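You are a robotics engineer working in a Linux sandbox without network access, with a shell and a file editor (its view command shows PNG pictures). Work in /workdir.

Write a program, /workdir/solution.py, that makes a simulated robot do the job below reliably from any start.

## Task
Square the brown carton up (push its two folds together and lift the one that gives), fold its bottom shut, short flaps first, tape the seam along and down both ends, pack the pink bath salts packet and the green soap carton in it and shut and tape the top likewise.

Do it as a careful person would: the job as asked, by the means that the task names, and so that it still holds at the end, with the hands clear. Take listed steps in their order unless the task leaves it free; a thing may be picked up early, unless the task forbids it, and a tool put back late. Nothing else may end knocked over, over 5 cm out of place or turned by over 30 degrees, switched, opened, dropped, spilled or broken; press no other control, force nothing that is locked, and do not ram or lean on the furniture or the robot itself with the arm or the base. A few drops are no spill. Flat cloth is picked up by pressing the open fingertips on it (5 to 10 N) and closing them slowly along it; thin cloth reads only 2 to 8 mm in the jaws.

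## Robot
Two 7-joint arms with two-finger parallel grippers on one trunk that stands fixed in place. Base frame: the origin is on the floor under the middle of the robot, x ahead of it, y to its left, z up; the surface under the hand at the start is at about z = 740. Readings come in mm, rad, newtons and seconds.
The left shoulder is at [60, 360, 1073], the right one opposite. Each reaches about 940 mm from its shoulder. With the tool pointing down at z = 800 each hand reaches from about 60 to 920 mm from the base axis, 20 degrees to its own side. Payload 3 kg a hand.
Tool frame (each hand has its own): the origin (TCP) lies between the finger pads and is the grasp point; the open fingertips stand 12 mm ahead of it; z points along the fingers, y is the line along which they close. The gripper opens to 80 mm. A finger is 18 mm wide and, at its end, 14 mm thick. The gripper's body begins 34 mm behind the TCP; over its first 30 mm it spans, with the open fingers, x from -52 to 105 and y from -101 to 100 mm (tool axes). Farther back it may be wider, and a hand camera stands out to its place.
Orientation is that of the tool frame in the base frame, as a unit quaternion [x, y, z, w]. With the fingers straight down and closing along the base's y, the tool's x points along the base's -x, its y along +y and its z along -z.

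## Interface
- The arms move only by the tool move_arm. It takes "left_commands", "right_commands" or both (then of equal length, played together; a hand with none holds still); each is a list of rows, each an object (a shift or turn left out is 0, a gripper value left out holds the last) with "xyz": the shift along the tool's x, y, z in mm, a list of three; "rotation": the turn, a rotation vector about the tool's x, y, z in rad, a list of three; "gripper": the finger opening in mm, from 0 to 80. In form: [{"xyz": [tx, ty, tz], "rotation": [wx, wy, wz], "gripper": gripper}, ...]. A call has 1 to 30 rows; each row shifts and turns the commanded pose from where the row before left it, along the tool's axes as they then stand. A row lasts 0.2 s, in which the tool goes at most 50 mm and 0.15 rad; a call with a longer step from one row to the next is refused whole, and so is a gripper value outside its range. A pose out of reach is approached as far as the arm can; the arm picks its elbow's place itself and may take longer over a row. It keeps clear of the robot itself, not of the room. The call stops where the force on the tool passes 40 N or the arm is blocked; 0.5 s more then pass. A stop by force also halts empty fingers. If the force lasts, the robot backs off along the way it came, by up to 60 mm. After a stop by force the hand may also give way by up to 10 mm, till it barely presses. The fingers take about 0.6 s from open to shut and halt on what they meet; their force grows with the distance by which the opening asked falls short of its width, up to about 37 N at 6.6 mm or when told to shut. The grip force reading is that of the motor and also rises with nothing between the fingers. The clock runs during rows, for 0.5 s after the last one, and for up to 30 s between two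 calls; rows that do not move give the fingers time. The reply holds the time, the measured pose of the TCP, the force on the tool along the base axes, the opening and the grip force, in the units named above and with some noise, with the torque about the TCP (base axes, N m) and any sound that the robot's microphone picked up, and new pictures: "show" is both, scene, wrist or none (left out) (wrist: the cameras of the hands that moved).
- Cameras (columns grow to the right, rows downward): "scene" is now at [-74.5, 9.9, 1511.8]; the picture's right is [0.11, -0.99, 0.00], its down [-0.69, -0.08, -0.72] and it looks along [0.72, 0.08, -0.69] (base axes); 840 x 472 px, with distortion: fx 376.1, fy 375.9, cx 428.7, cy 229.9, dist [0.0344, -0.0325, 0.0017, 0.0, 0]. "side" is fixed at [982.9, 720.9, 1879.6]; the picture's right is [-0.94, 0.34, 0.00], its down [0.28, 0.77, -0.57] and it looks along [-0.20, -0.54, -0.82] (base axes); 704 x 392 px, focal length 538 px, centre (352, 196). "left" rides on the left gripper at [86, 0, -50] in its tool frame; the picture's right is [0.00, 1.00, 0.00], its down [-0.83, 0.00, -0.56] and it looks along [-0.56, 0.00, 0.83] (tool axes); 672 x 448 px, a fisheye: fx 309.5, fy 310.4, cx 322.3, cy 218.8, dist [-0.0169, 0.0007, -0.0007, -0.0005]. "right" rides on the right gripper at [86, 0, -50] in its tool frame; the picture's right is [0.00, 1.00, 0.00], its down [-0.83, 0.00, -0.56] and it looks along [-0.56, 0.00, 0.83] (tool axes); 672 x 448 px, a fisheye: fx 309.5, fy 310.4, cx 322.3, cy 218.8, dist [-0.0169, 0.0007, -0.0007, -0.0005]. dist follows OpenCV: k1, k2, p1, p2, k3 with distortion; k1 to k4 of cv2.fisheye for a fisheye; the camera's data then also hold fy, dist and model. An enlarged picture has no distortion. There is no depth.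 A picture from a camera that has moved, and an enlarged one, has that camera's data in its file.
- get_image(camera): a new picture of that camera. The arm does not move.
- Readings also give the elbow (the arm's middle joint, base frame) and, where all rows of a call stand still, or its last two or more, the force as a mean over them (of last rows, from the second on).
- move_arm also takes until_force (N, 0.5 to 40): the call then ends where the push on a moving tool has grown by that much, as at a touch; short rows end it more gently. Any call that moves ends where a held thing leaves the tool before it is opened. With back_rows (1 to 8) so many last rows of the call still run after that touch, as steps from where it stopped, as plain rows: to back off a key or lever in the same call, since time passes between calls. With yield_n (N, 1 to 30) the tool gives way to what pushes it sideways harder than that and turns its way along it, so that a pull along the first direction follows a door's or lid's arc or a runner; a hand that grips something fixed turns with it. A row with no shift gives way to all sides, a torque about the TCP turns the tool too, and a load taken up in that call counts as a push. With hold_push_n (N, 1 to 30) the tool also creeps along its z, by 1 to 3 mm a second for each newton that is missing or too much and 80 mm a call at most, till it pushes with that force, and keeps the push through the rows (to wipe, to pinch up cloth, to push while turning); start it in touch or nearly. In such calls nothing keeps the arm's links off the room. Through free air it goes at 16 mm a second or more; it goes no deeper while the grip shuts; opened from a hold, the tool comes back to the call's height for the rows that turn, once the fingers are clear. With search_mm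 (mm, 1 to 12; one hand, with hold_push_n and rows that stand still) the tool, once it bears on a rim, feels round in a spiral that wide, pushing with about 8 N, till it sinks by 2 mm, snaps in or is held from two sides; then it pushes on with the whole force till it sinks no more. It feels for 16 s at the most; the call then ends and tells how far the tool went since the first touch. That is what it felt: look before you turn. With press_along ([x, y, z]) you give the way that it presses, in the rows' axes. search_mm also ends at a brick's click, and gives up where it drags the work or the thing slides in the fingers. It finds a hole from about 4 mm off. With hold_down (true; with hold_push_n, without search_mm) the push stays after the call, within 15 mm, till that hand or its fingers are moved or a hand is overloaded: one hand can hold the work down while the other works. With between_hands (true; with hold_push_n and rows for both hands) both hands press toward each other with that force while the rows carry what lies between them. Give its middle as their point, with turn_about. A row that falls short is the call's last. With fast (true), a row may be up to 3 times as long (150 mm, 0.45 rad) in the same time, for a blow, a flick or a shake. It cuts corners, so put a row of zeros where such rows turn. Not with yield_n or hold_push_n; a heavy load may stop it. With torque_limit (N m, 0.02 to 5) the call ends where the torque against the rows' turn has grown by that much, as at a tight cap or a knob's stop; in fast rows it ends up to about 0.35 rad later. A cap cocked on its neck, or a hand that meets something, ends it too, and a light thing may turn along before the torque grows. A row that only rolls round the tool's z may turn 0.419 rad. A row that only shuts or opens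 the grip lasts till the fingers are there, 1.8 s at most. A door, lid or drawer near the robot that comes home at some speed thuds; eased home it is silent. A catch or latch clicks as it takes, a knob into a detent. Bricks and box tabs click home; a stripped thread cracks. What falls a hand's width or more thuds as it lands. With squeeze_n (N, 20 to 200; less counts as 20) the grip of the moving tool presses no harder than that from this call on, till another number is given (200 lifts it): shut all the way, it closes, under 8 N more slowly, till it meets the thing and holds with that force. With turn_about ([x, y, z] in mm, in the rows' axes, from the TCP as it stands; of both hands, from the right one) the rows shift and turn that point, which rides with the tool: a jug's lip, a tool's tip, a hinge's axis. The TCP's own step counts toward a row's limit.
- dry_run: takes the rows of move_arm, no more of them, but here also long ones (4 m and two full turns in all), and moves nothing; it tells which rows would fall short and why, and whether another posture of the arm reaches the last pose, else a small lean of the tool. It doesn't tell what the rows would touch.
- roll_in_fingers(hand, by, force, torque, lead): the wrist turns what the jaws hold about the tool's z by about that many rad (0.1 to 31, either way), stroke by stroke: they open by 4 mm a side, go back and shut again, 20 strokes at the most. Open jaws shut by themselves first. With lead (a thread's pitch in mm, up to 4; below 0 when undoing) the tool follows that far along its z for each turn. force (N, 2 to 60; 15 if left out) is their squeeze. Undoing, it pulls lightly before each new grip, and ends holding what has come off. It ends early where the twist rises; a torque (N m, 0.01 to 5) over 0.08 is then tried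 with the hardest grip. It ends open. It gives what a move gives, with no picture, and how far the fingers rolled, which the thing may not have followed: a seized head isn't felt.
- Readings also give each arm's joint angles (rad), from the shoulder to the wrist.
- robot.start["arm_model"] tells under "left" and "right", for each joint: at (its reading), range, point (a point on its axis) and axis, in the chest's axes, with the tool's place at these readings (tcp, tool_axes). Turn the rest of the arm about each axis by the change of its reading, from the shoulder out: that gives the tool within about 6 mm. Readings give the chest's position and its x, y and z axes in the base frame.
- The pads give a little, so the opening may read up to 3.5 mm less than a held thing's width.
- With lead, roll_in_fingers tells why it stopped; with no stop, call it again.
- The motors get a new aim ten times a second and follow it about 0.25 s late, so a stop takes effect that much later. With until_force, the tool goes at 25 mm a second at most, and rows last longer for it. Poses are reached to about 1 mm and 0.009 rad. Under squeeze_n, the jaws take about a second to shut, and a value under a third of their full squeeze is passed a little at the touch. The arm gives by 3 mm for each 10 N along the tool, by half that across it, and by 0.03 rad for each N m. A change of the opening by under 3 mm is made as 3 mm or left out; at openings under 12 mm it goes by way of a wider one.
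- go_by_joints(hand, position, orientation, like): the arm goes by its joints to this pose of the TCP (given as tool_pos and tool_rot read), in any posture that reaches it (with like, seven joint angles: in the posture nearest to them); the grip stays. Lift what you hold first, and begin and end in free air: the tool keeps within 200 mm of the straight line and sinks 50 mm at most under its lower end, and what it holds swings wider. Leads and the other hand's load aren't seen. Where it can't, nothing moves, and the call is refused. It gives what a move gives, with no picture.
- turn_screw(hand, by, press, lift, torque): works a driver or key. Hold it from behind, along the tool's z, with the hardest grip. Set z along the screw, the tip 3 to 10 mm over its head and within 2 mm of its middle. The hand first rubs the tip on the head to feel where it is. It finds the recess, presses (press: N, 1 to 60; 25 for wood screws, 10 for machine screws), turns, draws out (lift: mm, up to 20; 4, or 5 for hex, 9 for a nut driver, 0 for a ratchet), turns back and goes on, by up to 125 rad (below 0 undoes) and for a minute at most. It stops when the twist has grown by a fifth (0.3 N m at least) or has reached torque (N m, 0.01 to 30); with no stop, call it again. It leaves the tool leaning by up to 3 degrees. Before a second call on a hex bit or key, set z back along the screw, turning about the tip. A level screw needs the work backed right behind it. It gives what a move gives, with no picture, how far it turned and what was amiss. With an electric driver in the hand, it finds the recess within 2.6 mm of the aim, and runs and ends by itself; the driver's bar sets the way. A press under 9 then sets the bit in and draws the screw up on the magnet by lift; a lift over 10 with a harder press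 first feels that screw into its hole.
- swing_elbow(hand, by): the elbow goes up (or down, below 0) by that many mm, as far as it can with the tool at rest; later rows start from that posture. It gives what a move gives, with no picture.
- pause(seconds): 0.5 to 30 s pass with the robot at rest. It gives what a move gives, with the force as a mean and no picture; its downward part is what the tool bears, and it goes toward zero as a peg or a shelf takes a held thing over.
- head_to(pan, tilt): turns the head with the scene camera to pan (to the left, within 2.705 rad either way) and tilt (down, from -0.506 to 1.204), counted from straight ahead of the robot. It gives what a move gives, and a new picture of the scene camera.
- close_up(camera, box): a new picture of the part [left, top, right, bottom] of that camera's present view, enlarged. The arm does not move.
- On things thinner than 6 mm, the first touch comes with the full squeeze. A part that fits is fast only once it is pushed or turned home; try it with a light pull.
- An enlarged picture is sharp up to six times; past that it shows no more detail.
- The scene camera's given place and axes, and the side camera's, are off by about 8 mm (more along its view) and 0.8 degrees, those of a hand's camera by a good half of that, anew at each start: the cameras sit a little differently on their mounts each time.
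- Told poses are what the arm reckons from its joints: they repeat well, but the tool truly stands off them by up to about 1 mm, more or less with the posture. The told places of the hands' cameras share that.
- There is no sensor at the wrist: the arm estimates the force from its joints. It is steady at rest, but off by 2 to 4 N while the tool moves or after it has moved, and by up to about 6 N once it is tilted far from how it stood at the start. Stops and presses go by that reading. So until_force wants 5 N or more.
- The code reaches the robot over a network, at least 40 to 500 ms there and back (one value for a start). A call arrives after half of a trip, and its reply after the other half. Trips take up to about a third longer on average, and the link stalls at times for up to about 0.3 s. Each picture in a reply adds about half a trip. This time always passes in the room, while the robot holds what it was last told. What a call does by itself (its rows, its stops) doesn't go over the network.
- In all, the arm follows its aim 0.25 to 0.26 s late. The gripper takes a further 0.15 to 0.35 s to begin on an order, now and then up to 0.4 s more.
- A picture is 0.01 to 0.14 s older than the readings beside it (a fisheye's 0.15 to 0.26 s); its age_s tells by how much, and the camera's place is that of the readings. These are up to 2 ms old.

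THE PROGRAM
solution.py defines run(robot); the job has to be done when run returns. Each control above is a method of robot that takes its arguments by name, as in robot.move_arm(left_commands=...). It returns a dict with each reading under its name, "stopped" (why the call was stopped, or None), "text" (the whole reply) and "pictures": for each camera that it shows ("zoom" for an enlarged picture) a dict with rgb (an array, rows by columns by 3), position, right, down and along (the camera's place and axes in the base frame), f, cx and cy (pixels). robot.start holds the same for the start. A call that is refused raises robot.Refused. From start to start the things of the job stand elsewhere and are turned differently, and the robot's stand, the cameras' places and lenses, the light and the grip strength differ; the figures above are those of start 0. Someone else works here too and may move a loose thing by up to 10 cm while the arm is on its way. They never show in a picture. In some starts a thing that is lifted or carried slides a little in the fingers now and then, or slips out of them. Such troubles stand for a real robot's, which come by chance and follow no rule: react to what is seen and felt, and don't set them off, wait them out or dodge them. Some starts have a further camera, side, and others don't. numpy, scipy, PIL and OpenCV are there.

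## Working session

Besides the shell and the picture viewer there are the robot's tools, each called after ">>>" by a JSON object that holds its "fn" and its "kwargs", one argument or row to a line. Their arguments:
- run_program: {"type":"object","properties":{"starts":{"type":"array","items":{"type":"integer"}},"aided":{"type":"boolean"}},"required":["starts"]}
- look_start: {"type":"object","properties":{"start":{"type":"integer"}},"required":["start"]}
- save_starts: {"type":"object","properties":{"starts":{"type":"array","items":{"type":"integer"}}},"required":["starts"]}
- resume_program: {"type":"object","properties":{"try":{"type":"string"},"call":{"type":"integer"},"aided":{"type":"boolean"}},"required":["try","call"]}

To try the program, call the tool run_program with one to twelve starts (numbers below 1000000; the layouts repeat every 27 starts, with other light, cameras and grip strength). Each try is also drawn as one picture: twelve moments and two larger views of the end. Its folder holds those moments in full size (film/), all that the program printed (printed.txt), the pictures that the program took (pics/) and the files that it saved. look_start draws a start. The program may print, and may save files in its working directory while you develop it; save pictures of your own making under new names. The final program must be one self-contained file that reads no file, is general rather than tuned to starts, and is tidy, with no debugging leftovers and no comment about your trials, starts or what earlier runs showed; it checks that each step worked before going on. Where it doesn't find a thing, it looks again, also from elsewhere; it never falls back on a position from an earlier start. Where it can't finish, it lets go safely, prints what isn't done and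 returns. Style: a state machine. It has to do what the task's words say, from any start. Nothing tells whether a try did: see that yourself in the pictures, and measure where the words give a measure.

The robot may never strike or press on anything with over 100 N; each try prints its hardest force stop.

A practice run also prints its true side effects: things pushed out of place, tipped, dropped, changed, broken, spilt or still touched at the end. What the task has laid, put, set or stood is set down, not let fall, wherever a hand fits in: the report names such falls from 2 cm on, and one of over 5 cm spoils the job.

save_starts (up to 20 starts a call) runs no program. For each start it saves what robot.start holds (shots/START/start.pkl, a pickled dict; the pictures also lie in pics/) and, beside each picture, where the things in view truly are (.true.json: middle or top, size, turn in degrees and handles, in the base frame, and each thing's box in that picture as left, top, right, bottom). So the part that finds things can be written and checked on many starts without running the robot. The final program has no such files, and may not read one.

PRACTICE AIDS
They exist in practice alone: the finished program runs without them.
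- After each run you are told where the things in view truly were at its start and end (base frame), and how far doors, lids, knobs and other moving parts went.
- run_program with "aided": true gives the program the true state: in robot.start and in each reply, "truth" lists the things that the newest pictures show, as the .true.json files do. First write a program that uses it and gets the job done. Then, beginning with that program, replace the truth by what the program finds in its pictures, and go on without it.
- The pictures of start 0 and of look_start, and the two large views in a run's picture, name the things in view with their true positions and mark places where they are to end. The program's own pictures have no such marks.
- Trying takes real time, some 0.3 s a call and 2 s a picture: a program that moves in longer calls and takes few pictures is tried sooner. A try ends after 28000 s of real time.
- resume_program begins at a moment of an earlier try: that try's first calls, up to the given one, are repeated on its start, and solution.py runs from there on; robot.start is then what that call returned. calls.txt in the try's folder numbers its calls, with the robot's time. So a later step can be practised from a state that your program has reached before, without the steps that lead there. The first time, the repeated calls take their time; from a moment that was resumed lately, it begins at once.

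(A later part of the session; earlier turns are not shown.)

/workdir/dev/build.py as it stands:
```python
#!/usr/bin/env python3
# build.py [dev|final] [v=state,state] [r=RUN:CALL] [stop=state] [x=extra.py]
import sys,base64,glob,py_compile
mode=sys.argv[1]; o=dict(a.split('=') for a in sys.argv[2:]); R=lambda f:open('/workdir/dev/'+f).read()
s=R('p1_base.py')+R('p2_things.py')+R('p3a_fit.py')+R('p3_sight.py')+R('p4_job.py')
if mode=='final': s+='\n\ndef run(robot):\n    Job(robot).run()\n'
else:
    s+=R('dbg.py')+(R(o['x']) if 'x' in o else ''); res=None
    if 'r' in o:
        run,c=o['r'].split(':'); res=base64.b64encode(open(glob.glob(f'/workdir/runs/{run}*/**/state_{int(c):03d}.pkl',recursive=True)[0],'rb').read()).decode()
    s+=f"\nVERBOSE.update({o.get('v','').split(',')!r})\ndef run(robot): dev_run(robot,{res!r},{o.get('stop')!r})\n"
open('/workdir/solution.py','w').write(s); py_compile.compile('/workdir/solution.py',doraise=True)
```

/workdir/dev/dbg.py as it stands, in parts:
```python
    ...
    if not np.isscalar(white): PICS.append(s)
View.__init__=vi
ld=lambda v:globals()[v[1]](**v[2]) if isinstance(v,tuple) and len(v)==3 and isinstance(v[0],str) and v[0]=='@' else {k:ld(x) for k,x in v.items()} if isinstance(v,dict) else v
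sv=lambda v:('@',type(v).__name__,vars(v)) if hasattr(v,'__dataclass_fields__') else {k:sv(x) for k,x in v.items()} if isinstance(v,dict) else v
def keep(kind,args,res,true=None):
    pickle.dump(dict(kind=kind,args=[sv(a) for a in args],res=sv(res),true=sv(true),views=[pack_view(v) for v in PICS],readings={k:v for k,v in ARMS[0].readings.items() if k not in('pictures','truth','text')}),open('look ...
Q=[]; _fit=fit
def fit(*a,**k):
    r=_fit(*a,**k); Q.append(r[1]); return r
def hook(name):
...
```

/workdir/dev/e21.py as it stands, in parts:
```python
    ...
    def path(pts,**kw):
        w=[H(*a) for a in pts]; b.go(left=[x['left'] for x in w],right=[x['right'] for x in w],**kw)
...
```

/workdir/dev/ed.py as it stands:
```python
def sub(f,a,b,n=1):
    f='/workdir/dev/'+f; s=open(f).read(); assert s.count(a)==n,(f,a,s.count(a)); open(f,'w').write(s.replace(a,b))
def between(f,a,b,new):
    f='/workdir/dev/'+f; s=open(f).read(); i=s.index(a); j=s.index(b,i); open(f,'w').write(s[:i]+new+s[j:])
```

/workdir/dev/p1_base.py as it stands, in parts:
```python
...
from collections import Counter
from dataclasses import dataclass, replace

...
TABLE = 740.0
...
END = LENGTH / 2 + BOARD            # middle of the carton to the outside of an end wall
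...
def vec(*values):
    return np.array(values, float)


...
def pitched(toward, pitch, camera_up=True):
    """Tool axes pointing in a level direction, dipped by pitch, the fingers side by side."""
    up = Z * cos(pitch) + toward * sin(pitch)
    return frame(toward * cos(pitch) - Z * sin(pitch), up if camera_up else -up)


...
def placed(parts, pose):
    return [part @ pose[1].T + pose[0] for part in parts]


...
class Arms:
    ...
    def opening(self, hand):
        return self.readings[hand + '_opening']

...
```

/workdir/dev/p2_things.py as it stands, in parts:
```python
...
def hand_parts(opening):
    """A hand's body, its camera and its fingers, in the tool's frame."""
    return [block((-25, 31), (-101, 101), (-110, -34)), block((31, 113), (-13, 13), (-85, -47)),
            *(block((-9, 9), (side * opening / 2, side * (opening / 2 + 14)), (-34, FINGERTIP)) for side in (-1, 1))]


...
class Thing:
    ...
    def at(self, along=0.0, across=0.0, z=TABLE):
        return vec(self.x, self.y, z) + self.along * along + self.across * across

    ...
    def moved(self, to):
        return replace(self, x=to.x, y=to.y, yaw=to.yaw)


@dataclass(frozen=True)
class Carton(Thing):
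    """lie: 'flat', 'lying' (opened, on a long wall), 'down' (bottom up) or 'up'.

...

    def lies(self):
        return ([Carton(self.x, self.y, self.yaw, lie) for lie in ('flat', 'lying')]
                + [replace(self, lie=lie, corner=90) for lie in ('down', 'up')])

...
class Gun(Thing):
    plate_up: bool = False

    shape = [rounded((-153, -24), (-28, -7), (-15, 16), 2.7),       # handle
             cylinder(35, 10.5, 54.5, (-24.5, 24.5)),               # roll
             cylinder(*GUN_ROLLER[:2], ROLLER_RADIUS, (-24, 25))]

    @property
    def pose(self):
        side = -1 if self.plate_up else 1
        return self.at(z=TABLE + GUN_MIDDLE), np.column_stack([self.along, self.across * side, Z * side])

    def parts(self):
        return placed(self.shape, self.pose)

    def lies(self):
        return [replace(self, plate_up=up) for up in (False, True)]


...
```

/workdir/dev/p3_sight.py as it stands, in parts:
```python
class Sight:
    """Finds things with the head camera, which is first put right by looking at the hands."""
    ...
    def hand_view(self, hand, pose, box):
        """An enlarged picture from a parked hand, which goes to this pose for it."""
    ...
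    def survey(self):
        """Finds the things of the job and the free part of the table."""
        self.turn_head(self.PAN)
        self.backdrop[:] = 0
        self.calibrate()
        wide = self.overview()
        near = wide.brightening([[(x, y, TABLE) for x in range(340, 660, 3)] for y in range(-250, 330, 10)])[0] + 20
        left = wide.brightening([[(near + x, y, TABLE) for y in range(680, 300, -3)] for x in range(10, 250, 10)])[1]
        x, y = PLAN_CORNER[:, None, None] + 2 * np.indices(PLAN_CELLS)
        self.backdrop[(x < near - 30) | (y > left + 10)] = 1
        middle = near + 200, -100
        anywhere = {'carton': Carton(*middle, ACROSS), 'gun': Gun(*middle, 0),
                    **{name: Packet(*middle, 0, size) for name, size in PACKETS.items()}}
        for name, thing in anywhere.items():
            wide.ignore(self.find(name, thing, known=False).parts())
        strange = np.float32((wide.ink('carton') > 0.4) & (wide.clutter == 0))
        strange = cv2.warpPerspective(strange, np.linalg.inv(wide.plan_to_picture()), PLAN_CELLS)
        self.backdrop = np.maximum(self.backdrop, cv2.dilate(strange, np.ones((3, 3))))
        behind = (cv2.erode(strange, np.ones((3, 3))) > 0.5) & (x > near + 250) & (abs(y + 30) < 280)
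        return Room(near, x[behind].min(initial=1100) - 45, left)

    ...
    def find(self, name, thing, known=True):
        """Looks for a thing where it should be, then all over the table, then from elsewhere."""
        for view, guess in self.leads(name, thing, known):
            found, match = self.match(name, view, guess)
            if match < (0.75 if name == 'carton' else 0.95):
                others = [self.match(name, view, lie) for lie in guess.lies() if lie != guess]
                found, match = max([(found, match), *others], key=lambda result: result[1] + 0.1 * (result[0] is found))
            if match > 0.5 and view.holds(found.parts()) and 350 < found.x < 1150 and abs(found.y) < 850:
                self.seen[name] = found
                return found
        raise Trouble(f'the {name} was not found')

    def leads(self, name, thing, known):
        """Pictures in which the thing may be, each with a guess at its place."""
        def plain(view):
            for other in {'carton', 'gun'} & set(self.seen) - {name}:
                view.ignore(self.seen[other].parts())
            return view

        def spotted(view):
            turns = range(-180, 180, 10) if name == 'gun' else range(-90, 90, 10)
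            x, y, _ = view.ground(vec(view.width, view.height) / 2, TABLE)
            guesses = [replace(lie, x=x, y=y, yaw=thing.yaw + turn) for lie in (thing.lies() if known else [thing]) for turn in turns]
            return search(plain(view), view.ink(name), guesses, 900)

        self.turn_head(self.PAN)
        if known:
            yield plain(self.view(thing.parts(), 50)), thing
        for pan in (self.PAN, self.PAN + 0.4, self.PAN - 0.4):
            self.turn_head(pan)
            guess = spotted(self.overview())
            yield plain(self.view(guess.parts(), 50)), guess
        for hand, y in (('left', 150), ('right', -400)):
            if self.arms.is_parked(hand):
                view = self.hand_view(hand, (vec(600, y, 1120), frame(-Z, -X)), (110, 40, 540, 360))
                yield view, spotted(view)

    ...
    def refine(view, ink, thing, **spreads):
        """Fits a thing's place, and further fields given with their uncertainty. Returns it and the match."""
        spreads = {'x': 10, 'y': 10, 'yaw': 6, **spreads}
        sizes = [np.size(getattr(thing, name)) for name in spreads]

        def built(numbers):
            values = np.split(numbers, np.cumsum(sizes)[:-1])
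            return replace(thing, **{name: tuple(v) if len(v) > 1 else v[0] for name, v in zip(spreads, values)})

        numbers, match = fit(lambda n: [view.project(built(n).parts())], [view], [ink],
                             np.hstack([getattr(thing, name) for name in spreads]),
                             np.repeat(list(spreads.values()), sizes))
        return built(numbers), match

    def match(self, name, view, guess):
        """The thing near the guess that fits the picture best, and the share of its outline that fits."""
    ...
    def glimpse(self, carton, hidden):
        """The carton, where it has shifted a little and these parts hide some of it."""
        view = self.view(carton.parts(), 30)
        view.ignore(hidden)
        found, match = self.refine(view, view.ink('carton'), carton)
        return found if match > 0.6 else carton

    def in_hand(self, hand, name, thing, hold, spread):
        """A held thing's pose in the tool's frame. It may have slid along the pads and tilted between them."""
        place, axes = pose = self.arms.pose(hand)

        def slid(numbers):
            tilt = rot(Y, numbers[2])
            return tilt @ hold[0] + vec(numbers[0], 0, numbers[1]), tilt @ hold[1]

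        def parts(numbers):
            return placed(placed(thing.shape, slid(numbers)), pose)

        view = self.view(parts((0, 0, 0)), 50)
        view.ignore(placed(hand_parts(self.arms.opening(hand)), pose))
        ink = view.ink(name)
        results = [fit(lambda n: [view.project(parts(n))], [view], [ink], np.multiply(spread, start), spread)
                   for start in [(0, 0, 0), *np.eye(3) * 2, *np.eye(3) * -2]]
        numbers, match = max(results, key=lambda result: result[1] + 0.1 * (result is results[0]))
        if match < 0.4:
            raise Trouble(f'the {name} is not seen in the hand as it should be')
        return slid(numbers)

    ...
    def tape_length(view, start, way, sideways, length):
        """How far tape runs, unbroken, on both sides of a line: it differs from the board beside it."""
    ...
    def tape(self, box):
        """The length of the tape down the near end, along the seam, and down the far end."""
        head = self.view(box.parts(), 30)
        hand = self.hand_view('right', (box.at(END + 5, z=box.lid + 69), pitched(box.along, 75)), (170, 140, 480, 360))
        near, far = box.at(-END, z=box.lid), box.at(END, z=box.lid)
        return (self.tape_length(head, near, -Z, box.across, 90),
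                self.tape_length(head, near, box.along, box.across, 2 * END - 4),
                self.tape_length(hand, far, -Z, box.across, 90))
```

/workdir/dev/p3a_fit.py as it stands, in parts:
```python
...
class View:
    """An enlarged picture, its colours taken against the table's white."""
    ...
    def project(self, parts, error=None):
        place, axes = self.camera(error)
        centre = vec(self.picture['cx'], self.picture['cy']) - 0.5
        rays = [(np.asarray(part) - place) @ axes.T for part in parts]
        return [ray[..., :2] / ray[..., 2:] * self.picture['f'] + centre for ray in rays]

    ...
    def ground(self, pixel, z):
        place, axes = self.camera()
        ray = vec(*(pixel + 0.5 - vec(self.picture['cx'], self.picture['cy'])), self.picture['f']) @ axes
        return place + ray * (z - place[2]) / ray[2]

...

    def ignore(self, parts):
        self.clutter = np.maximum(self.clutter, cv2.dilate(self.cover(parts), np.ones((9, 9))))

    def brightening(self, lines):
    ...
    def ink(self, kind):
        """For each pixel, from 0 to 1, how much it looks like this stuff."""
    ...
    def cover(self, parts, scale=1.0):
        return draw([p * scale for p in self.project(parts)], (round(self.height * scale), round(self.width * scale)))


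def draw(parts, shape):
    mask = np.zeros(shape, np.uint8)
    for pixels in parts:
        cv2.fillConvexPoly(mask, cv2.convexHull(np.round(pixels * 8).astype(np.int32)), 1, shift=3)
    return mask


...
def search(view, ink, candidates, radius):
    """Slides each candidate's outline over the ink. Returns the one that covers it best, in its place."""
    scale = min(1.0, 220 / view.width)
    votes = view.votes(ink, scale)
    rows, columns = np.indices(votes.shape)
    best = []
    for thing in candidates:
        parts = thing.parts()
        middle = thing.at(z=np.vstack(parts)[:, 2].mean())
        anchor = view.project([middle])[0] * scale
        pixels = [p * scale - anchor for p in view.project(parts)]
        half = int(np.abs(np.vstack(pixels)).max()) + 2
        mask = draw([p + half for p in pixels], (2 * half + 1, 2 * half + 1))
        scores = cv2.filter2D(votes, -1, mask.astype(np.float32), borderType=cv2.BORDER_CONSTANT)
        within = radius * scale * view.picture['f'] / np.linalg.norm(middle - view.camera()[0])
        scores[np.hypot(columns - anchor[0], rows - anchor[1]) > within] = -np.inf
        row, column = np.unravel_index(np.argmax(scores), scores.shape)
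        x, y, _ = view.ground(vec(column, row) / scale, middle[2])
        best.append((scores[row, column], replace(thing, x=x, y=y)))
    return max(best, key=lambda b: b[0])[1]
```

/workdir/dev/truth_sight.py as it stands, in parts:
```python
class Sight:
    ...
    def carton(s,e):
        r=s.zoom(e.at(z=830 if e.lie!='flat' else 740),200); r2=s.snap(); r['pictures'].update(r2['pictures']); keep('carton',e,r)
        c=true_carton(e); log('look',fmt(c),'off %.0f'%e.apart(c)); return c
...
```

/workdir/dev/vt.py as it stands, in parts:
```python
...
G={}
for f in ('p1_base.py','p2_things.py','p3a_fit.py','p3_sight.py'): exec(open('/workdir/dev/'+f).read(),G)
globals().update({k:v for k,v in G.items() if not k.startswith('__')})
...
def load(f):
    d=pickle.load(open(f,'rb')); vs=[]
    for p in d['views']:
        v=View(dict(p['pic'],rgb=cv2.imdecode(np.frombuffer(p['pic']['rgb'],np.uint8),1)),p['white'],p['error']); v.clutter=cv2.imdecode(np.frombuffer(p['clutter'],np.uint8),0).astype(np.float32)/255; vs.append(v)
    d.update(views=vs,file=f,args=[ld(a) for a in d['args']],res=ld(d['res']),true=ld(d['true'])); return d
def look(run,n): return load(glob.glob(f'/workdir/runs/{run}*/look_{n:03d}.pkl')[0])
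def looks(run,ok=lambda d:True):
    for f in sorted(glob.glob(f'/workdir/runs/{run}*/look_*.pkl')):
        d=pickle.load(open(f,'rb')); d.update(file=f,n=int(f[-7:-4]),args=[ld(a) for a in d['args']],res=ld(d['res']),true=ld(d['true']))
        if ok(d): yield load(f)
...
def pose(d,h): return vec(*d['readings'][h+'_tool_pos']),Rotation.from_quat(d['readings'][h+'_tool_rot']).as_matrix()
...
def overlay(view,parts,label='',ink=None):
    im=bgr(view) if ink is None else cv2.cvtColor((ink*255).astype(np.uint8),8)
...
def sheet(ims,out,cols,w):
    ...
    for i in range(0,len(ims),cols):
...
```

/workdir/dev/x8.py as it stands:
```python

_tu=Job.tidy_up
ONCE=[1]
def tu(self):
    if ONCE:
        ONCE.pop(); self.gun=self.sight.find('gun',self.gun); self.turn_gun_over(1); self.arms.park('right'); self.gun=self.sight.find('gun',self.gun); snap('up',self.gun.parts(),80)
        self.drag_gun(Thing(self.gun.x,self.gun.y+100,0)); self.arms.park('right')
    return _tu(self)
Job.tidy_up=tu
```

```bash
cd /workdir/dev; cat ../runs/065_start12/log.txt | sed 's/| box.*//' | cut -c1-130 | grep -v "o55 *$\|o70 *$"
```

```text
tidy_up #338 t776
   #340 find gun 781,-536 y16.1 q0.80  
   #347 R654,-590,765 F-0,1,1 o22  
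   #349 R674,-584,1090 F-0,-0,-4 o22  
   #351 R685,-563,1094 F1,1,-4 o22  
   #353 R697,-543,1099 F-0,1,-3 o22  
   #355 R580,-490,952 F-1,2,3 o22  
   #357 R524,-464,772 F-1,0,2 o22  
   #374 L600,149,1178 F-0,-0,1 o80  
   #376 L600,150,1120 F-0,0,1 o80  
   #379 L599,150,1180 F0,0,-0 o80  
   #381 L401,431,1100 F0,-1,1 o80  
   #383 R599,-402,1182 F-0,0,-0 o80  
   #385 R600,-400,1119 F-1,0,1 o80  
   #388 R600,-399,1180 F-1,0,1 o80  
   #390 R399,-560,1100 F0,0,1 o80  
   find FAILED ('gun',) q0.47
TROUBLE the gun was not found #391 ['tu:1742', 'w:1695', 'find:754']
recover #391 t866
   #394 find carton 680,-75 y-19.3 up c90 L82,84 S90,90 q0.83  | d -2.8,1.0,-0.3 c90 L-99,-99 S-99,-99
tidy_up #394 t869
   #404 L599,150,1181 F-1,-0,-0 o80  
   #406 L600,150,1120 F0,0,0 o80  
   #409 L600,150,1180 F1,0,-0 o80  
   #411 L399,429,1101 F-0,1,1 o80  
   #413 R601,-400,1180 F-1,-0,0 o80  
   #415 R600,-400,1121 F-0,0,1 o80  
   #418 R600,-400,1180 F-0,0,1 o80  
   #420 R399,-560,1101 F0,1,1 o80  
   find FAILED ('gun',) q0.47
TROUBLE the gun was not found #421 ['tu:1744', 'tidy_up:1437', 'w:1695']
recover #421 t904
   #424 find carton 680,-75 y-19.3 up c90 L82,84 S90,90 q0.83  | d -2.7,1.0,-0.3 c90 L-99,-99 S-99,-99
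tidy_up #424 t907
   #434 L599,150,1180 F0,-0,1 o80  
   #436 L600,150,1120 F-1,-0,1 o80  
   #439 L600,150,1180 F-0,0,0 o80  
   #441 L400,430,1099 F0,1,1 o80  
   #443 R600,-401,1180 F-0,0,1 o80  
   #445 R600,-400,1120 F-1,-0,1 o80  
   #448 R599,-400,1180 F-1,-0,-0 o80  
   #450 R400,-560,1102 F0,1,1 o80  
   find FAILED ('gun',) q0.47
TROUBLE the gun was not found #451 ['tu:1744', 'tidy_up:1437', 'w:1695']
recover #451 t942
   #454 find carton 680,-75 y-19.4 up c90 L82,84 S90,90 q0.82  | d -2.5,1.1,-0.4 c90 L-99,-99 S-99,-99
tidy_up #454 t946
   #464 L600,151,1180 F1,-0,0 o80  
   #466 L600,149,1120 F0,0,2 o80  
   #469 L600,150,1180 F0,0,1 o80  
   #471 L400,430,1100 F1,-2,0 o80  
   #473 R599,-399,1182 F-1,-0,1 o80  
   #475 R600,-400,1120 F-1,0,2 o80  
   #478 R600,-400,1180 F-1,0,-0 o80  
   #480 R400,-560,1101 F-0,1,0 o80  
   find FAILED ('gun',) q0.47
TROUBLE the gun was not found #481 ['tu:1744', 'tidy_up:1437', 'w:1695']
recover #481 t982
   #484 find carton 680,-75 y-19.3 up c90 L82,84 S90,90 q0.84  | d -2.9,1.1,-0.3 c90 L-99,-99 S-99,-99
tidy_up #484 t985
   #494 L601,151,1182 F1,0,1 o80  
   #496 L600,151,1119 F-1,2,1 o80  
   #499 L600,150,1180 F1,0,1 o80  
   #501 L399,430,1101 F-0,1,-0 o80  
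   #503 R599,-402,1181 F0,1,1 o80  
   #505 R600,-399,1120 F-0,1,1 o80  
   #508 R600,-400,1180 F-1,2,1 o80  
   #510 R400,-560,1100 F-1,0,1 o80  
   find FAILED ('gun',) q0.47
TROUBLE the gun was not found #511 ['tu:1744', 'tidy_up:1437', 'w:1695']
recover #511 t1022
   #514 find carton 680,-75 y-19.4 up c90 L82,84 S90,90 q0.83  | d -2.7,1.0,-0.4 c90 L-99,-99 S-99,-99
tidy_up #514 t1025
   #524 L601,150,1179 F-1,-0,-0 o80  
   #526 L600,150,1119 F-0,1,2 o80  
   #529 L600,150,1181 F1,0,1 o80  
   #531 L402,430,1101 F-0,-1,1 o80  
   #533 R599,-400,1180 F-0,1,2 o80  
   #535 R601,-400,1120 F-2,2,1 o80  
   #538 R600,-400,1180 F-1,0,0 o80  
   #540 R400,-560,1099 F-0,1,1 o80  
   find FAILED ('gun',) q0.46
TROUBLE the gun was not found #541 ['tu:1744', 'tidy_up:1437', 'w:1695']
recover #541 t1061
   #544 find carton 680,-75 y-19.4 up c90 L82,84 S90,90 q0.84  | d -2.5,1.0,-0.4 c90 L-99,-99 S-99,-99
tidy_up #544 t1064
   #554 L598,151,1181 F1,-0,1 o80  
   #556 L600,149,1120 F0,0,1 o80  
   #559 L600,151,1180 F-0,0,1 o80  
   #561 L399,430,1100 F-0,0,1 o80  
   #563 R600,-400,1180 F-1,0,1 o80  
   #565 R600,-400,1120 F-0,0,-0 o80  
   #568 R600,-400,1179 F-0,0,0 o80  
   #570 R400,-560,1101 F-0,0,2 o80  
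   find FAILED ('gun',) q0.47
TROUBLE the gun was not found #571 ['tu:1744', 'tidy_up:1437', 'w:1695']
recover #571 t1100
   #574 find carton 681,-75 y-19.4 up c90 L82,84 S90,90 q0.83  | d -2.3,1.0,-0.4 c90 L-99,-99 S-99,-99
tidy_up #574 t1104
   #584 L599,152,1180 F0,0,1 o80  
   #586 L600,149,1120 F0,1,1 o80  
   #589 L600,149,1180 F1,-1,0 o80  
   #591 L399,430,1100 F1,0,1 o80  
   #593 R600,-399,1180 F-1,1,1 o80  
   #595 R600,-400,1120 F-2,1,2 o80  
   #598 R599,-400,1180 F-0,1,1 o80  
   #600 R400,-559,1100 F-0,1,-0 o80  
   find FAILED ('gun',) q0.47
TROUBLE the gun was not found #601 ['tu:1744', 'tidy_up:1437', 'w:1695']
recover #601 t1140
   #604 find carton 681,-75 y-19.4 up c90 L82,84 S90,90 q0.84  | d -2.3,1.0,-0.4 c90 L-99,-99 S-99,-99
tidy_up #604 t1144
   #614 L599,152,1181 F0,0,0 o80  
   #616 L600,148,1120 F0,1,0 o80  
   #619 L601,150,1180 F1,0,1 o80  
   #621 L401,430,1100 F-1,0,1 o80  
   #623 R600,-400,1180 F-1,-0,1 o80  
   #625 R600,-400,1119 F-1,0,2 o80  
   #628 R600,-401,1181 F-0,0,0 o80  
   #630 R400,-560,1101 F-1,1,1 o80  
   find FAILED ('gun',) q0.47
TROUBLE the gun was not found #631 ['tu:1744', 'tidy_up:1437', 'w:1695']
recover #631 t1181
   #634 find carton 680,-75 y-19.3 up c90 L82,84 S90,90 q0.82  | d -2.6,1.0,-0.3 c90 L-99,-99 S-99,-99
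tidy_up #634 t1184
   #644 L600,151,1181 F0,0,1 o80  
   #646 L600,150,1120 F-1,1,1 o80  
   #649 L600,150,1181 F0,0,1 o80  
   #651 L400,430,1099 F-1,-1,0 o80  
   #653 R599,-399,1180 F-1,0,1 o80  
   #655 R600,-400,1120 F0,1,1 o80  
   #658 R601,-401,1180 F-0,0,0 o80  
   #660 R399,-559,1102 F-1,0,2 o80  
   find FAILED ('gun',) q0.46
TROUBLE the gun was not found #661 ['tu:1744', 'tidy_up:1437', 'w:1695']
recover #661 t1219
   #664 find carton 681,-75 y-19.4 up c90 L82,84 S90,90 q0.83  | d -2.3,1.0,-0.4 c90 L-99,-99 S-99,-99
tidy_up #664 t1222
   #674 L600,151,1180 F0,1,1 o80  
   #676 L600,151,1120 F-1,0,2 o80  
   #679 L600,150,1181 F0,1,-0 o80  
   #681 L399,429,1099 F1,1,2 o80  
   #683 R600,-400,1180 F-0,0,1 o80  
   #685 R600,-400,1120 F-1,0,1 o80  
   #688 R601,-401,1180 F-1,-0,0 o80  
   #690 R399,-559,1099 F-0,0,2 o80  
   find FAILED ('gun',) q0.47
TROUBLE the gun was not found #691 ['tu:1744', 'tidy_up:1437', 'w:1695']
recover #691 t1257
   #694 find carton 681,-75 y-19.4 up c90 L82,84 S90,90 q0.84  | d -2.5,1.0,-0.4 c90 L-99,-99 S-99,-99
tidy_up #694 t1260
   #704 L599,150,1181 F1,1,1 o80  
   #706 L600,150,1121 F0,0,2 o80  
   #709 L600,150,1179 F0,0,0 o80  
   #711 L400,431,1101 F0,1,1 o80  
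   #713 R601,-400,1179 F-1,-0,1 o80  
   #715 R600,-399,1121 F-1,0,1 o80  
   #718 R599,-400,1180 F-1,-0,2 o80  
   #720 R400,-559,1100 F-1,1,2 o80  
   find FAILED ('gun',) q0.46
TROUBLE the gun was not found #721 ['tu:1744', 'tidy_up:1437', 'w:1695']
recover #721 t1295
   #724 find carton 680,-75 y-19.3 up c90 L82,84 S90,90 q0.84  | d -2.6,1.0,-0.3 c90 L-99,-99 S-99,-99
END #724 t1298
```

```bash
cd /workdir/dev; cat > /tmp/a.py <<'E'
import sys; sys.path.insert(0,'/workdir/dev')
from vt import *
d=look('065',391); g=Gun(642,-538,-25,True); v=d['views'][0]; v2=d['views'][-1]
d0=look('065',340); 
sheet([overlay(v,g.parts()),overlay(v,g.parts(),ink=v.ink('gun')),overlay(v2,g.parts()),overlay(d0['views'][0],d0['res'].parts(),ink=d0['views'][0].ink('gun'))],'/tmp/o.png',2,600)
E
python3 /tmp/a.py
```

```text
(no output)
```

View /tmp/o.png

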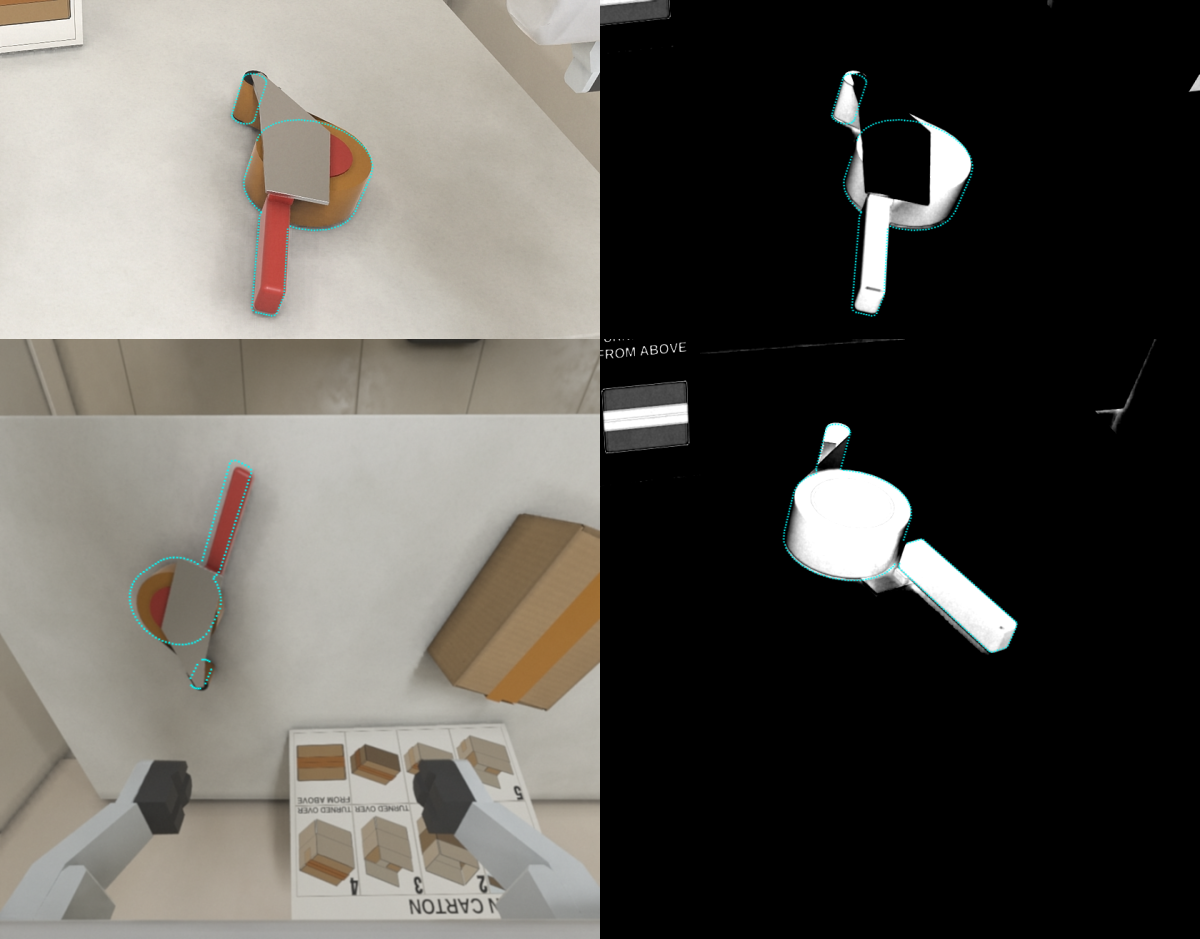

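```bash
cd /workdir/dev; cat > /tmp/a.py <<'E'
import sys; sys.path.insert(0,'/workdir/dev')
from vt import *
d=look('065',391); g=Gun(642,-538,-25,True); v=d['views'][0]; k=v.width/600
for p in ((264,191),(329,203),(330,131),(262,75),(250,75),(263,130)):
    print(((v.ground(vec(*p)*k,TABLE+55)-g.pose[0])@g.pose[1]).round())
E
python3 /tmp/a.py
```

```text
[-34. -33. -26.]
[-33.  25. -26.]
[ 76.  25. -26.]
[150. -44. -26.]
[146. -56. -26.]
[ 57. -38. -26.]
```

```bash
cd /workdir/dev; python3 - <<'E'
from ed import *
sub('p2_things.py',"""        return replace(self, x=to.x, y=to.y, yaw=to.yaw)
""","""        return replace(self, x=to.x, y=to.y, yaw=to.yaw)

    def covers(self):
        \"\"\"Parts of another colour that hide some of it from above.\"\"\"
        return []
""")
sub('p2_things.py',"""    def lies(self):
        return [replace(self, plate_up""","""    def covers(self):
        return placed([self.plate], self.pose) if self.plate_up else []

    def lies(self):
        return [replace(self, plate_up""")
sub('p2_things.py',"""(-24, 25))]
""","""(-24, 25))]
    plate = np.array([(x, y, -26) for x, y in ((-34, -33), (-34, 25), (68, 25), (150, -44), (146, -56))], float)
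""")
sub('p3a_fit.py',"""    def ignore(self, parts):
        self.clutter = np.maximum(self.clutter, cv2.dilate(self.cover(parts), np.ones((9, 9))))
""","""    def without(self, parts):
        \"\"\"The view with no heed paid to what these parts cover.\"\"\"
        view = copy(self)
        view.clutter = np.maximum(self.clutter, cv2.dilate(self.cover(parts), np.ones((9, 9))))
        return view
""")
sub('p3a_fit.py',"""        pixels = [p * scale - anchor for p in view.project(parts)]
        half = int(np.abs(np.vstack(pixels)).max()) + 2
        mask = draw([p + half for p in pixels], (2 * half + 1, 2 * half + 1))
""","""        shown, hidden = ([p * scale - anchor for p in view.project(some)] for some in (parts, thing.covers()))
        half = int(np.abs(np.vstack(shown)).max()) + 2
        mask = np.greater(*(draw([p + half for p in some], (2 * half + 1, 2 * half + 1)) for some in (shown, hidden)))
""")
sub('p1_base.py',"from dataclasses","from copy import copy\nfrom dataclasses")
sub('p3_sight.py',"wide.ignore(self.find(name, thing, known=False).parts())","wide = wide.without(self.find(name, thing, known=False).parts())")
sub('p3_sight.py',"""            for other in {'carton', 'gun'} & set(self.seen) - {name}:
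                view.ignore(self.seen[other].parts())
            return view
""","""            return view.without([part for other in {'carton', 'gun'} & set(self.seen) - {name} for part in self.seen[other].parts()])
""")
sub('p3_sight.py',"                yield view, spotted(view)","                yield plain(view), spotted(view)")
sub('p3_sight.py',"[view.project(built(n).parts())], [view], [ink],","[view.project(built(n).parts())], [view.without(thing.covers())], [ink],")
sub('p3_sight.py',"""        view = self.view(carton.parts(), 30)
        view.ignore(hidden)
""","""        view = self.view(carton.parts(), 30).without(hidden)
""")
sub('p3_sight.py',"""        view = self.view(parts((0, 0, 0)), 50)
        view.ignore(placed(hand_parts(self.arms.opening(hand)), pose))
""","""        view = self.view(parts((0, 0, 0)), 50).without(placed(hand_parts(self.arms.opening(hand)), pose))
""")
sub('p3_sight.py',"""        near, far = box.at(-END, z=box.lid), box.at(END, z=box.lid)
        return (self.tape_length(head, near, -Z, box.across, 90),
                self.tape_length(head, near, box.along, box.across, 2 * END - 4),
                self.tape_length(hand, far, -Z, box.across, 90))""","""        fingers = placed(hand_parts(80)[2:], pose)
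        as_seen, _ = self.refine(hand.without(fingers), hand.ink('carton'), box)      # this camera's mount is a little off
        near, far = box.at(-END, z=box.lid), as_seen.at(END, z=box.lid)
        return (self.tape_length(head, near, -Z, box.across, 90),
                self.tape_length(head, near, box.along, box.across, 2 * END - 4),
                self.tape_length(hand, far, -Z, box.across, 90))""")
sub('p3_sight.py',"""        hand = self.hand_view('right', (box.at(END + 5, z=box.lid + 69), pitched(box.along, 75)), (170, 140, 480, 360))
""","""        pose = box.at(END + 5, z=box.lid + 69), pitched(box.along, 75)
        hand = self.hand_view('right', pose, (170, 140, 480, 360))
""")
# dev hook: keep the last copy of each view
sub('dbg.py',"View.__init__=vi\n","""View.__init__=vi
_wo=View.without
def wo(s,parts):
    v=_wo(s,parts)
    if s in PICS and not getattr(s,'done',0): v.done=1; PICS[PICS.index(s)]=v
    return v
View.without=wo
""")
E
grep -n "ignore" p*.py; cat > /tmp/a.py <<'E'
import sys; sys.path.insert(0,'/workdir/dev')
from vt import *
s=Sight(None)
d=look('065',391)
for v in (d['views'][0],d['views'][2],d['views'][-1]):
  for up in (False,True):
    print(up,*[(round(g.x),round(g.y),round(g.yaw,1),round(q,2)) for g,q in [s.match('gun',v,Gun(660,-520,30,up))]],end=' | ')
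  print()
for d in list(looks('059',lambda d:d['kind']=='find' and d['args'][0]=='gun'))[::6]:
    print([round(s.match('gun',d['views'][-1],replace(d['res'],plate_up=up))[1],2) for up in (False,True)],end=' ')
print()
for d in looks('0[56]',lambda d:d['kind']=='tape' and d['res'] and d['n']<230):
    box=d['args'][0]; h,v=d['views']
    s.view=lambda *a:h; s.hand_view=lambda *a:v
    print(d['file'][14:25],d['res'][2],s.tape(box)[2],end='; ')
E
python3 /tmp/a.py
```

```text
False (486, -465, np.float64(153.7), np.float64(0.27)) | True (644, -540, np.float64(-25.2), np.float64(0.58)) | 
False (1974, -1241, np.float64(-153.0), np.float64(0.0)) | True (1975, -1242, np.float64(-153.0), np.float64(0.0)) | 
False (642, -538, np.float64(-43.0), np.float64(0.22)) | True (647, -530, np.float64(-23.6), np.float64(0.49)) | 
[np.float64(0.85), np.float64(0.51)] [np.float64(0.85), np.float64(0.44)] [np.float64(0.79), np.float64(0.43)] [np.float64(0.72), np.float64(0.32)] [np.float64(0.59), np.float64(0.37)] [np.float64(0.7), np.float64(0.33)] [np.float64(0.77), np.float64(0.41)] [np.float64(0.82), np.float64(0.41)] [np.float64(0.73), np.float64(0.32)] 
053_start11 72.0 60.0; 053_start13 58.0 66.0; 053_start2/ 50.0 58.0; 053_start5/ 62.0 70.0; 053_start7/ 50.0 56.0; 057_start14 62.0 60.0; 057_start18 62.0 66.0; 057_start3/ 42.0 62.0; 057_start8/ 72.0 64.0; 057_start9/ 52.0 54.0; 059_start1/ 68.0 64.0; 059_start12 58.0 66.0; 059_start16 4.0 4.0; 059_start16 4.0 6.0; 059_start17 50.0 42.0; 059_start18 62.0 66.0; 059_start19 58.0 60.0; 061_start16 48.0 68.0; 062_start16 4.0 6.0; 
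```

```bash
cd /workdir/dev; cat > /tmp/a.py <<'E'
import sys; sys.path.insert(0,'/workdir/dev')
from vt import *
s=Sight(None); ims=[]
d=look('065',391); v=d['views'][0]; g,q=s.match('gun',v,Gun(660,-520,30,True)); v=v.without(g.covers())
im=overlay(v,g.parts(),ink=v.ink('gun')); ims.append(im[70:470,250:650])
d=next(looks('059_start17',lambda d:d['kind']=='tape')); box=d['args'][0]; v=d['views'][1]
pose = box.at(END + 5, z=box.lid + 69), pitched(box.along, 75); v=v.without(placed(hand_parts(80)[2:], pose))
c,q=s.refine(v,v.ink('carton'),box); print(box,c,q); ims.append(overlay(v,c.parts(),ink=v.ink('carton')))
sheet(ims,'/tmp/o.png',2,600)
E
python3 /tmp/a.py
```

```text
Carton(x=np.float64(685.4571147146933), y=np.float64(-110.42254012026478), yaw=np.float64(-17.545261152955362), lie='down', corner=np.float64(87.04207518831119), long=(np.float64(90.0), np.float64(87.32194497581968)), short=(np.float64(90.0), np.float64(90.0))) Carton(x=np.float64(689.517758129993), y=np.float64(-107.58765573104743), yaw=np.float64(-18.20236803631801), lie='down', corner=np.float64(87.04207518831119), long=(np.float64(90.0), np.float64(87.32194497581968)), short=(np.float64(90.0), np.float64(90.0))) 0.5116279069767442
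```

View /tmp/o.png

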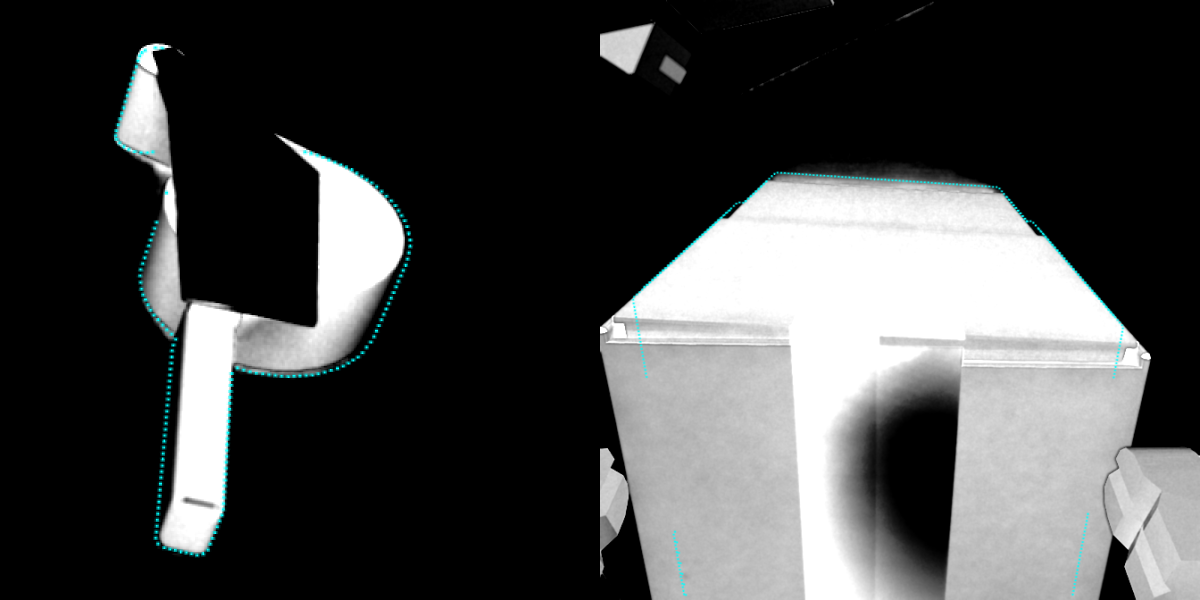

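```bash
cd /workdir/dev; python3 - <<'E'
from ed import *
between('p3_sight.py',"        fingers = placed(hand_parts(80)[2:], pose)","        return (self.tape_length(head, near, -Z","""        hand.error, _ = fit(lambda error: [hand.project(box.parts(), error)], [hand.without(placed(hand_parts(80)[2:], pose))],
                            [hand.ink('carton')], np.zeros(6), (4, 4, 4, 0.5, 0.5, 0.5), (40, 30, 20, 12, 8, 5))
        near, far = box.at(-END, z=box.lid), box.at(END, z=box.lid)
""")
sub('p3_sight.py',"if match > 0.5 and","if match > 0.45 and")
E
cat > /tmp/a.py <<'E'
import sys; sys.path.insert(0,'/workdir/dev')
from vt import *
s=Sight(None)
for d in looks('0[56]',lambda d:d['kind']=='tape' and d['res']):
    box=d['args'][0]; h,v=d['views']
    s.view=lambda *a:h; s.hand_view=lambda *a:v
    print(int(d['res'][2]),int(s.tape(box)[2]),end='; ')
E
python3 /tmp/a.py; ./build.py dev r=059_start12:336 x=x8.py
```

```text
90 90; 90 90; 58 64; 90 90; 72 64; 90 90; 58 64; 90 90; 50 62; 90 90; 62 64; 90 90; 50 62; 90 90; 62 62; 90 90; 62 62; 90 90; 42 62; 90 90; 72 62; 90 90; 52 62; 90 90; 68 62; 90 90; 58 62; 90 90; 4 4; 4 4; 4 4; 4 4; 4 4; 4 4; 4 4; 4 4; 50 62; 90 90; 62 62; 90 90; 58 62; 90 90; 48 62; 4 4; 
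```

>>> {"fn": "resume_program", "kwargs": {
  "try": "059_start12",
  "call": 336,
  "aided": true
}}

```text
start 12: the program ran to its end; ended at 913 s after 52 calls; force stops 0; side effects: none; picture: runs/066_start12/film.png
truly, at the start (base frame, mm): brown carton middle [646.0, -177.0, 742.0], turned -96.0 degrees; pink bath salts packet middle [607.0, 53.0, 761.0], turned -90.0 degrees; brown carton inside top [602.0, -172.0, 818.0], turned -96.0 degrees; green soap carton middle [588.0, 208.0, 756.0], turned -168.0 degrees; brown carton back bottom flap middle [541.0, -316.0, 751.0], turned to 0.0 degrees (shut 90.0, open 0.0); brown carton right bottom flap middle [542.0, -346.0, 744.0], turned to -0.0 degrees (shut 90.0, open 0.0); brown carton back wall middle [630.0, -326.0, 751.0], turned to 178.0 degrees (shut 90.0, open 0.0); brown carton front bottom flap middle [558.0, -167.0, 742.0], turned to 0.0 degrees (shut 90.0, open 0.0); brown carton back top flap middle [718.0, -335.0, 751.0], turned to 0.0 degrees (shut 90.0, open 0.0); brown carton left bottom flap middle [565.0, -137.0, 748.0], turned to 0.0 degrees (shut 90.0, open 0.0); brown carton left wall middle [649.0, -147.0, 748.0], turned to 2.0 degrees (shut 90.0, open 0.0); brown carton front top flap middle [734.0, -186.0, 742.0], turned to 0.0 degrees (shut 90.0, open 0.0); brown carton left top flap middle [734.0, -156.0, 748.0], turned to 0.0 degrees (shut 90.0, open 0.0); red tape gun middle [775.0, -534.0, 769.0], turned 16.0 degrees
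truly, at the end (base frame, mm): brown carton middle [658.0, -149.0, 792.0], turned 161.0 degrees
truly, parts that move: brown carton back bottom flap turns from 90 (shut) to 0 (open) degrees: 0 at the start, 0 to 0 on the way, 0 at the end; brown carton right bottom flap turns from 90 (shut) to 0 (open) degrees: -0 at the start, -0 to -0 on the way, -0 at the end; brown carton back wall turns from 90 (shut) to 0 (open) degrees: 178 at the start, 92.6 to 178 on the way, 92.6 at the end; brown carton front bottom flap turns from 90 (shut) to 0 (open) degrees: 0 at the start, 0 to 0 on the way, 0 at the end; brown carton back top flap turns from 90 (shut) to 0 (open) degrees: 0 at the start, 0 to 90.4 on the way, 90.4 at the end; brown carton left bottom flap turns from 90 (shut) to 0 (open) degrees: 0 at the start, 0 to 0 on the way, 0 at the end; brown carton left wall turns from 90 (shut) to 0 (open) degrees: 2 at the start, 2 to 87.4 on the way, 87.4 at the end; brown carton front top flap turns from 90 (shut) to 0 (open) degrees: 0 at the start, 0 to 90.3 on the way, 90.3 at the end
The carton is packed, and taped at the bottom and the top.
```

```bash
cd /workdir/dev; cat ../runs/066_start12/log.txt | cut -c1-130 | head -30
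```

```text
tidy_up #338 t776
   #340 find gun 781,-536 y16.1 q0.79  
   #354 find gun 645,-535 y-25.5 PLATE UP q0.48  | d 5.0,-3.2,-0.5
   #358 R674,-560,810 F-1,0,2 o70 stopped in row 5 (right hand): the force on the tool changed by as much as was asked; the comma
   #364 find gun 644,-437 y-25.3 PLATE UP q0.51  | d 4.7,-2.8,-0.3
tidy_up #376 t890
   #378 find gun 652,-539 y-26.5 q0.52  | d 4.2,-1.9,0.5
tidy_up #386 t911
   #388 find gun 778,-536 y16.6 q0.78  
END #388 t911
```

```bash
cd /workdir/dev; cat > /tmp/a.py <<'E'
import sys; sys.path.insert(0,'/workdir/dev')
from vt import *
ims=[]
for run,n in (('066',378),('066',388),('059_start1/',349)):
  d=look(run.rstrip('/')+('' if '/' not in run else ''),n) if '/' not in run else load('/workdir/runs/059_start1/look_349.pkl')
  v=d['views'][-1]; g=d['res']; px=np.vstack(v.project(g.parts())); lo=(px.min(0)-25).astype(int); hi=(px.max(0)+25).astype(int); c=(lo+hi)//2; h=max(hi-lo)//2
  for ink in (None,v.ink('gun')):
    im=np.pad(overlay(v,g.parts(),ink=ink),((100,100),(100,100),(0,0))); ims.append(cv2.resize(im[100+c[1]-h:100+c[1]+h,100+c[0]-h:100+c[0]+h],(500,500),interpolation=cv2.INTER_CUBIC))
sheet(ims[::2]+ims[1::2],'/tmp/o.png',3,480)
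E
python3 /tmp/a.py
```

```text
(no output)
```

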